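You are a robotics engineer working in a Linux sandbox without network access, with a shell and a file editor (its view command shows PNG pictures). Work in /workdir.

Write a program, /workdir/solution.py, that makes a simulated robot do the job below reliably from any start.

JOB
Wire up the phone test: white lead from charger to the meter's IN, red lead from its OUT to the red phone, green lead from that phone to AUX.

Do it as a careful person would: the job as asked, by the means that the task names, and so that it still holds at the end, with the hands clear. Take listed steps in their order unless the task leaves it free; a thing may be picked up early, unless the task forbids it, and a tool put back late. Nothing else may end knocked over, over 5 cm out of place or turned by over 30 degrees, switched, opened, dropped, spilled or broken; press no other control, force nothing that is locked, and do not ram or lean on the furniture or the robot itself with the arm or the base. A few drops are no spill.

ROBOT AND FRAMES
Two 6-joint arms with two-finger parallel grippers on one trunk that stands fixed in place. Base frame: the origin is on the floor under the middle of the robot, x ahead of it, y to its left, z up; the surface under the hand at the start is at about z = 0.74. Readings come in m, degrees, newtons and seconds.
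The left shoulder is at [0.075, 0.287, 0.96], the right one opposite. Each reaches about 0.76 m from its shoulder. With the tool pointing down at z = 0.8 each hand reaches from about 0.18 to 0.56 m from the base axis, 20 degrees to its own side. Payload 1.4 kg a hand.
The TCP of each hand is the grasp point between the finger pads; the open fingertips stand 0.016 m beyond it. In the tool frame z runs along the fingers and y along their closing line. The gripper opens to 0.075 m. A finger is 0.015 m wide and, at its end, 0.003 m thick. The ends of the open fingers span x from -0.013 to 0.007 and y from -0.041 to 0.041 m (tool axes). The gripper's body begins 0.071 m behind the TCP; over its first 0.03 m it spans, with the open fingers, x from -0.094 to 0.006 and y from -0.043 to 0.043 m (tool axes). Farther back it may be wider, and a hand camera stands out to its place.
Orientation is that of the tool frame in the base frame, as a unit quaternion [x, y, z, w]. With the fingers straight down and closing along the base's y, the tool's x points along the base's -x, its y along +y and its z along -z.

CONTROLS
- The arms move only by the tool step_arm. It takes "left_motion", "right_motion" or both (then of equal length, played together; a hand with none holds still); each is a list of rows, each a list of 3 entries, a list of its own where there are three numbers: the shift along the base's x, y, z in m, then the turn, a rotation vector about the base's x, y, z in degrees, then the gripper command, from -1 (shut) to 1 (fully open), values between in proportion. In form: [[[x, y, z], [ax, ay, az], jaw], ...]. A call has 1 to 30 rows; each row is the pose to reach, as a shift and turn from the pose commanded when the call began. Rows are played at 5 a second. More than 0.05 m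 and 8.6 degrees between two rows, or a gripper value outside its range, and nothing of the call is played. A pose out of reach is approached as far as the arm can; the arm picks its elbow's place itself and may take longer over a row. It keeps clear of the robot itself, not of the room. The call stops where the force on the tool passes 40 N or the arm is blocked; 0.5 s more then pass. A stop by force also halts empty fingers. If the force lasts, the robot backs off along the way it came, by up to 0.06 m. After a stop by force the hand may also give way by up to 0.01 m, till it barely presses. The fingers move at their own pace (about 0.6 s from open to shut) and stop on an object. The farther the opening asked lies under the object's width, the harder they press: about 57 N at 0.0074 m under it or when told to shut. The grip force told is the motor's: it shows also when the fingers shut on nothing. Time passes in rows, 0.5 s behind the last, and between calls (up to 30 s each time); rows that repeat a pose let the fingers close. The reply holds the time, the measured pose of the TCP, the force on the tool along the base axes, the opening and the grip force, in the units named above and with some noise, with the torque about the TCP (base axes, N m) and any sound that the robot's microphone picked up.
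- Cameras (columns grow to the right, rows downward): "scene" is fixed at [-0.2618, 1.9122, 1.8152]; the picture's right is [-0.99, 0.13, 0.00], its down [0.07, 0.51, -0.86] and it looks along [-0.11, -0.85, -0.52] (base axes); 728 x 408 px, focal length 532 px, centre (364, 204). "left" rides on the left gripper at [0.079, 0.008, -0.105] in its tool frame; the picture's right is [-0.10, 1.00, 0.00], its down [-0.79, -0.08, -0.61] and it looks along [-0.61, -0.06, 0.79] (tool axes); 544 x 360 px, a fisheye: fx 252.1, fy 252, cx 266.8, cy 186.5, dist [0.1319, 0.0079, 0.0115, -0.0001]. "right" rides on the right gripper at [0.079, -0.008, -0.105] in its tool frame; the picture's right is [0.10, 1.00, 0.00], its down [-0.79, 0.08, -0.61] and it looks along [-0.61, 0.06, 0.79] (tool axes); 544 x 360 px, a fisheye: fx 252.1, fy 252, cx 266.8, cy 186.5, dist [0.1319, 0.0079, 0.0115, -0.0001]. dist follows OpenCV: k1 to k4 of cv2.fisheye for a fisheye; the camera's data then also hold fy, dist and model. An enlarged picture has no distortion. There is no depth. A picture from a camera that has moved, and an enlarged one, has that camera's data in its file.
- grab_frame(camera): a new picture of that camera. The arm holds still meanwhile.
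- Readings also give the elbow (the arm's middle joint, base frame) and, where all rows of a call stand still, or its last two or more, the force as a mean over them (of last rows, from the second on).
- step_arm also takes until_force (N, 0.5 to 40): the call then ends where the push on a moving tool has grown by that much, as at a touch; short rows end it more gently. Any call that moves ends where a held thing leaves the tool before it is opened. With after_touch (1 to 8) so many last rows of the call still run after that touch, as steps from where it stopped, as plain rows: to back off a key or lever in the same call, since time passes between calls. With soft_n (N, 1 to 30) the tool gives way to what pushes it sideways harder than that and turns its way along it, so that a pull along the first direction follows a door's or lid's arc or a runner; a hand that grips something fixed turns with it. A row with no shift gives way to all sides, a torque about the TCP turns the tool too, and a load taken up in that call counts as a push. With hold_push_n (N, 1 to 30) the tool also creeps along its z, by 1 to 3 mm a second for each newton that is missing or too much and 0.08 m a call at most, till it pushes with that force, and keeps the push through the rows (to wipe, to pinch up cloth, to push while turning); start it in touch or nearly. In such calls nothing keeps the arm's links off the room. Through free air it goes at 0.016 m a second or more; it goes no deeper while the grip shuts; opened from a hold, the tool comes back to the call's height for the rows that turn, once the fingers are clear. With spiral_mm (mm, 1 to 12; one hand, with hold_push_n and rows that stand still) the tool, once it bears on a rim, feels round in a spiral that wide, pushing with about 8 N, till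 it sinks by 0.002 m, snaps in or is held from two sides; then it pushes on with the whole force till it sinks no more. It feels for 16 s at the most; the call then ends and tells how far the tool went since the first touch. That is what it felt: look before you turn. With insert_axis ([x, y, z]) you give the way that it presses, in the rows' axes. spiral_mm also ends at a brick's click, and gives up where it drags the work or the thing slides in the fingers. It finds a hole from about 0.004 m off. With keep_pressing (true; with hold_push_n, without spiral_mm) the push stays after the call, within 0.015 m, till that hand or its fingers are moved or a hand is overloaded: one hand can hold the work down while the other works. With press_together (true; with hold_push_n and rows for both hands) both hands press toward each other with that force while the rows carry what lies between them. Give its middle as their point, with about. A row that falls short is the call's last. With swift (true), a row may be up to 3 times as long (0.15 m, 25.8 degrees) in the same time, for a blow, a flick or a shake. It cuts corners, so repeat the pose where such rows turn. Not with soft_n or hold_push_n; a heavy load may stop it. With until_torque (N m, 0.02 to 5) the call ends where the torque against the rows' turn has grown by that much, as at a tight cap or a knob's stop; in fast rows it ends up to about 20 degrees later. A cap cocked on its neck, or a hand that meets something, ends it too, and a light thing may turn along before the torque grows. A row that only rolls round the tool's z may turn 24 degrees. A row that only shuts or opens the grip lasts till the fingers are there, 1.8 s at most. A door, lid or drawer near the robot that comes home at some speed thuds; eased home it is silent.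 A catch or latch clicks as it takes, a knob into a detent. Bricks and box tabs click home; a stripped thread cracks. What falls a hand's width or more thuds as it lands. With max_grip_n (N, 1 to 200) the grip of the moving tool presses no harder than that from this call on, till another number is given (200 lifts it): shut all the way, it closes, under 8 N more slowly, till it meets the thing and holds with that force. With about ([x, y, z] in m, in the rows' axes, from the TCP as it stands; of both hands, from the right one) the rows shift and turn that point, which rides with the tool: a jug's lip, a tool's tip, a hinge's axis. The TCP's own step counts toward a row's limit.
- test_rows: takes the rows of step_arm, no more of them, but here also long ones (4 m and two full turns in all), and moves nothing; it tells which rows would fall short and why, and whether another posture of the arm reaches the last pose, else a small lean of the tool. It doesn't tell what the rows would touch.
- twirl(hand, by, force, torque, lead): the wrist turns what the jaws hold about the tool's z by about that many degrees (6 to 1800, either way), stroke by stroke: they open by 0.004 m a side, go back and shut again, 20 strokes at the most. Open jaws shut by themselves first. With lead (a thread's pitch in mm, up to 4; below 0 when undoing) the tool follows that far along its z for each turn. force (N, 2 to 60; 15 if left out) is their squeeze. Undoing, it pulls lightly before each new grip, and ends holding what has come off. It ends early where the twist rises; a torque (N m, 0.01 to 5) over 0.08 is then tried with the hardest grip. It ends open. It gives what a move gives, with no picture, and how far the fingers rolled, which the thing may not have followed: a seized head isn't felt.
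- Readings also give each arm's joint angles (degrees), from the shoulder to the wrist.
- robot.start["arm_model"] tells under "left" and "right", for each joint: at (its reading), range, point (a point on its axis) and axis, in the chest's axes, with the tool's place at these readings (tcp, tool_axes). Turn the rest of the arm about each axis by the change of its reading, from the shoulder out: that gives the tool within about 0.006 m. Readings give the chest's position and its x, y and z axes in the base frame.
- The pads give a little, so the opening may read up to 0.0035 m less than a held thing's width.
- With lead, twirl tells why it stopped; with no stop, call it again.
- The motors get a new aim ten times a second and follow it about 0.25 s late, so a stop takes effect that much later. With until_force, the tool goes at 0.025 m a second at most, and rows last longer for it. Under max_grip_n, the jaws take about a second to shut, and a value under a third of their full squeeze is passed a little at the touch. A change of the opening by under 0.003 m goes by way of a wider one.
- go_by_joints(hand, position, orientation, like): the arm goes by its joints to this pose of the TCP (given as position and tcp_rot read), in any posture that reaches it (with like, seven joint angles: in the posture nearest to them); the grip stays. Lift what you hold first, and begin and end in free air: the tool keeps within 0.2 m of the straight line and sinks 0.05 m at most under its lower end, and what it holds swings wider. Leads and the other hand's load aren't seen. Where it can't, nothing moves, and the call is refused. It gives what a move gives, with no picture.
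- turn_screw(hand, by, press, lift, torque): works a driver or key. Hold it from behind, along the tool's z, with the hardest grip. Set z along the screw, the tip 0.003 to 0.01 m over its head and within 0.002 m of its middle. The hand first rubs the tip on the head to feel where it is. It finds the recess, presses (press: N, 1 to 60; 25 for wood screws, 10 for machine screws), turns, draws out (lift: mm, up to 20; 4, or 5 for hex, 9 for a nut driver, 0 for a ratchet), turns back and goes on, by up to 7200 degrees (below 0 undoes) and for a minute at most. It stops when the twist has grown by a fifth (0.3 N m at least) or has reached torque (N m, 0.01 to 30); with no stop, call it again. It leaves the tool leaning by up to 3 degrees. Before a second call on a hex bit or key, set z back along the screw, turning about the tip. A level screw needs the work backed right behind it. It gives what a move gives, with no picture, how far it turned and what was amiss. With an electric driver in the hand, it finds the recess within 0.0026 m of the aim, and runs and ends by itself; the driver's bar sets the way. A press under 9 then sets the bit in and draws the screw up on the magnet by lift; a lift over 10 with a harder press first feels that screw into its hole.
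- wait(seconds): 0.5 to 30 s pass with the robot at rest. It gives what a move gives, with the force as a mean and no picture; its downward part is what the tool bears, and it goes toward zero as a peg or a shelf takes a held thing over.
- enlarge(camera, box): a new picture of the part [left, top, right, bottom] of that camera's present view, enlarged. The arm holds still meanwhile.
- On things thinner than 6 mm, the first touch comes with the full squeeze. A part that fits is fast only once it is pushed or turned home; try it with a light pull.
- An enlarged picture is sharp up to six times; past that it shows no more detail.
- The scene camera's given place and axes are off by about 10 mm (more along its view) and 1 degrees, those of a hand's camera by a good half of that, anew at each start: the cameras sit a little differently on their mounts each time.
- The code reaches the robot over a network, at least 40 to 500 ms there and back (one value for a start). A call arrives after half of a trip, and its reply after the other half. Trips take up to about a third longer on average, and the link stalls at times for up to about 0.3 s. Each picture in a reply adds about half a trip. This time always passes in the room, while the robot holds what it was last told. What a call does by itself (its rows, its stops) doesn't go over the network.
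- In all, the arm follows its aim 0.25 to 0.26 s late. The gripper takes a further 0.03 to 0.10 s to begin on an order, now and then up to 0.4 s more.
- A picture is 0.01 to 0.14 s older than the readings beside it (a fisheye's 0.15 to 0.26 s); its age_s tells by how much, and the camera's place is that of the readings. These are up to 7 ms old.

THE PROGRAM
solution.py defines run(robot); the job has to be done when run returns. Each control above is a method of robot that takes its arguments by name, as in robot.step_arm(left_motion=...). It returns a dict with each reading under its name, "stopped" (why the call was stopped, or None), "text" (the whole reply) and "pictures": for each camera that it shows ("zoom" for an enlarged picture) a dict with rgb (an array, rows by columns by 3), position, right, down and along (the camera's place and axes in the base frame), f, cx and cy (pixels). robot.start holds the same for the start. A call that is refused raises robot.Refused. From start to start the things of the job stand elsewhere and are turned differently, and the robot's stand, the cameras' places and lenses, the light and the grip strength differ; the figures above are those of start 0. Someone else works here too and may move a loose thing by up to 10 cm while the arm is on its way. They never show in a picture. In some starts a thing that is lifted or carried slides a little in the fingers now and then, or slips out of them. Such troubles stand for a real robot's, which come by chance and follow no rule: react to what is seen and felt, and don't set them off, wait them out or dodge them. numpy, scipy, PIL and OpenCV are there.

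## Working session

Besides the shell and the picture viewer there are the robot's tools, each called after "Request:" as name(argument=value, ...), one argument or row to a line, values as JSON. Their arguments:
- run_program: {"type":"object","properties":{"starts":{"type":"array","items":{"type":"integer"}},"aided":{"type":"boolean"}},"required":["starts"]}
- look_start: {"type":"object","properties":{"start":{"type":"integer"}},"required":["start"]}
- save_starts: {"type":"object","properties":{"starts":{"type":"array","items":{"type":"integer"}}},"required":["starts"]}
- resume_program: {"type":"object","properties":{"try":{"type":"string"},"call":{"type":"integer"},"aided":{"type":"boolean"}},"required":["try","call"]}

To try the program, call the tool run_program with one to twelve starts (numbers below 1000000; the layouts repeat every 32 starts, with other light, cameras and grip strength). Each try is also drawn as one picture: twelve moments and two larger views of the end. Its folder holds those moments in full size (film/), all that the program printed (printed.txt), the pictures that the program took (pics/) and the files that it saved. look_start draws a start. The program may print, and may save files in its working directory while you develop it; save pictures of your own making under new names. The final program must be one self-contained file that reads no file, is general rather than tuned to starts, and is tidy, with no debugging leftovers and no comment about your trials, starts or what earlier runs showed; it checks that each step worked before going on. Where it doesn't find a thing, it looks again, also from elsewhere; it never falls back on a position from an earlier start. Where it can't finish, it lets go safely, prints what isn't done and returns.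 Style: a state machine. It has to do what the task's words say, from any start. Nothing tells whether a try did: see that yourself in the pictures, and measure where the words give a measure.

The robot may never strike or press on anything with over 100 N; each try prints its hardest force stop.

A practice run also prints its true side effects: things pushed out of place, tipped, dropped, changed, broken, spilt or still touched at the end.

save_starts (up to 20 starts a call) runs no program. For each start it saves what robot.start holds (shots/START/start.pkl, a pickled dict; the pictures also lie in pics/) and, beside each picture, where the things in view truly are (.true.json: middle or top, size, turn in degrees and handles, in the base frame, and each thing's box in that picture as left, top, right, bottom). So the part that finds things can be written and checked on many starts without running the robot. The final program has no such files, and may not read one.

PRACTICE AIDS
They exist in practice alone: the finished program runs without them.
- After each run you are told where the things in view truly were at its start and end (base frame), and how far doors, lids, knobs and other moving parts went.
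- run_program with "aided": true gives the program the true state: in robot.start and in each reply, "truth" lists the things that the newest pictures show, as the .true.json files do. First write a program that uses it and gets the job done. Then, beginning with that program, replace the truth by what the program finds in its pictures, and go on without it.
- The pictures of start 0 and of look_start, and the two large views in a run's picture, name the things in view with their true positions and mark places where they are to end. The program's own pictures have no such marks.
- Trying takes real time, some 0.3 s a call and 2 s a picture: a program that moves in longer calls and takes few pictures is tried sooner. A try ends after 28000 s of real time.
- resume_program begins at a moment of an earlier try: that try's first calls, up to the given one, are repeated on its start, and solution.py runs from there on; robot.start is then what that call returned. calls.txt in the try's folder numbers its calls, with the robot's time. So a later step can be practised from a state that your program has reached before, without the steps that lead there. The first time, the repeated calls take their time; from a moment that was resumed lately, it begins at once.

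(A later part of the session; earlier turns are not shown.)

View /workdir/view/ends.png

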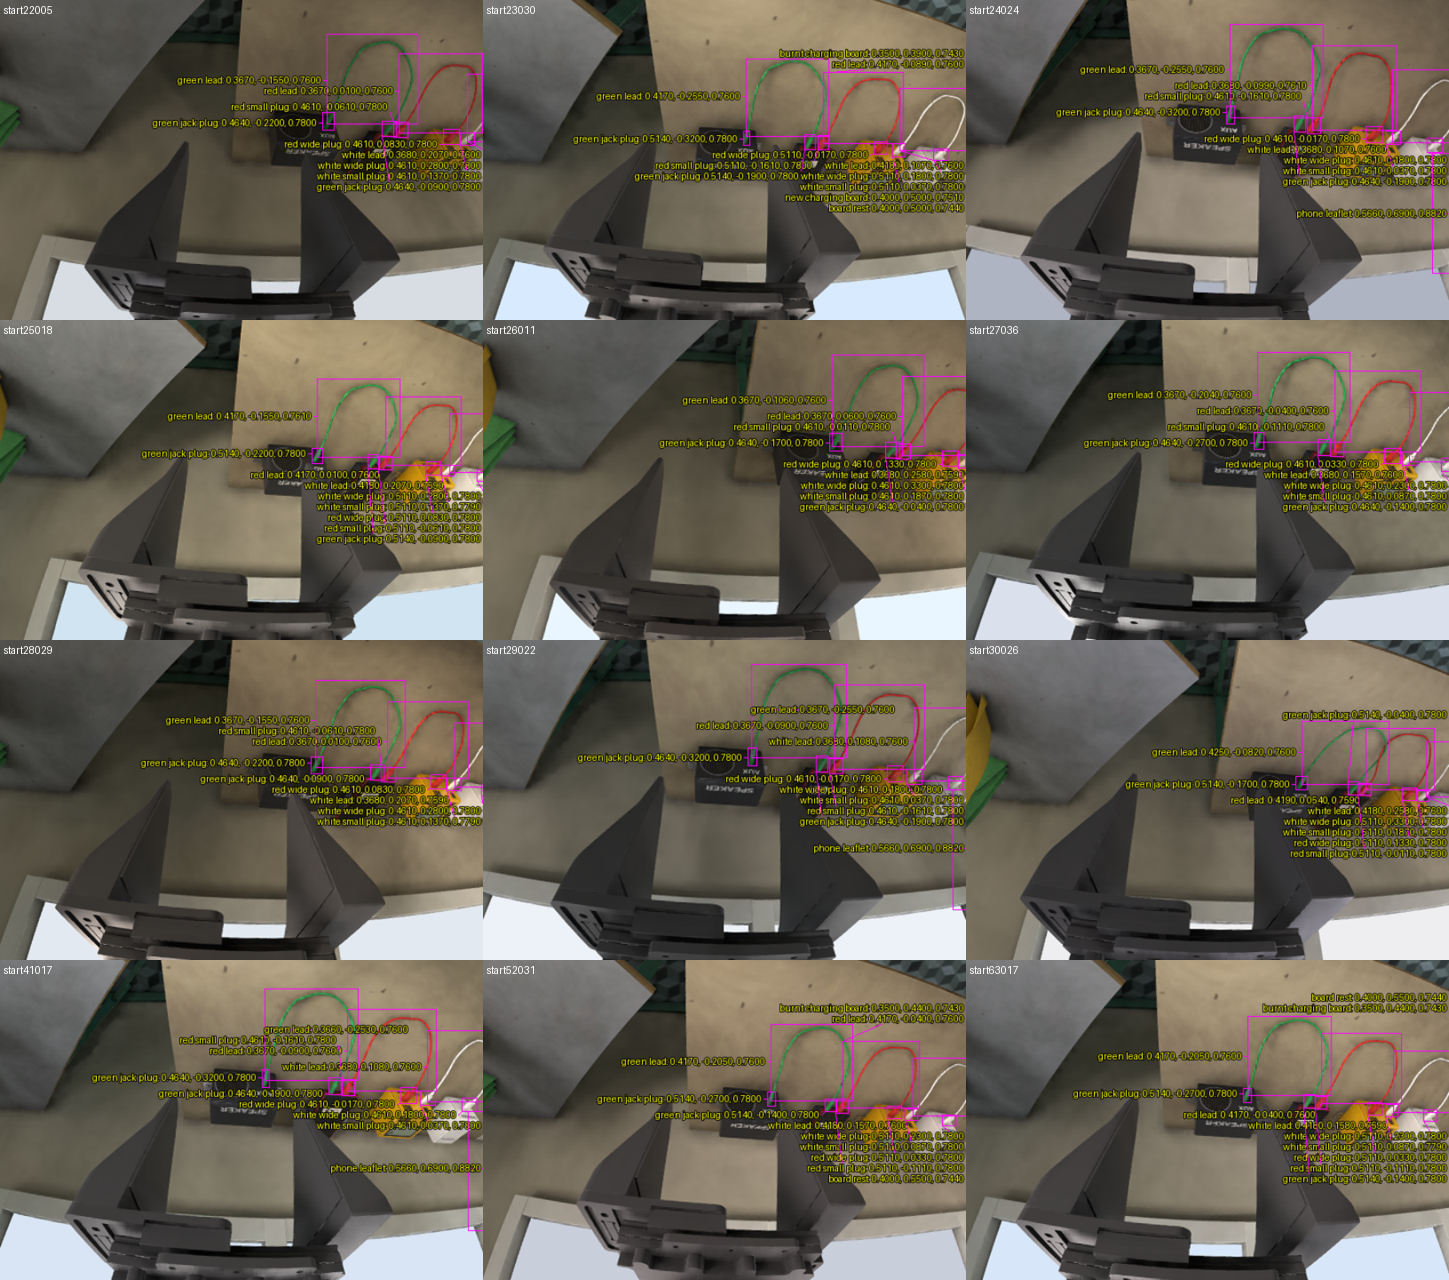

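View /workdir/runs/034_start30026/film.png

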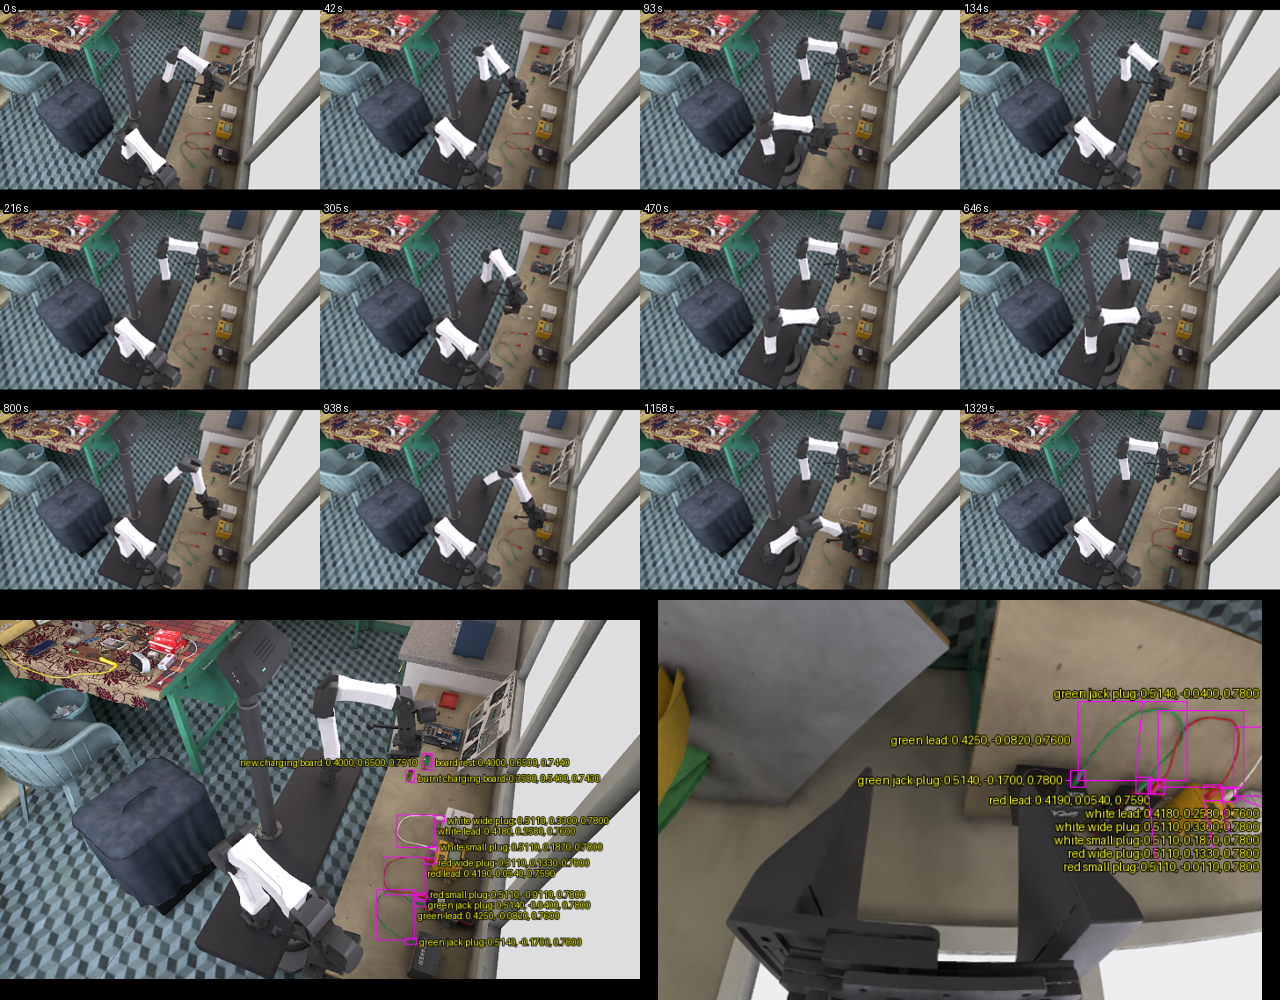

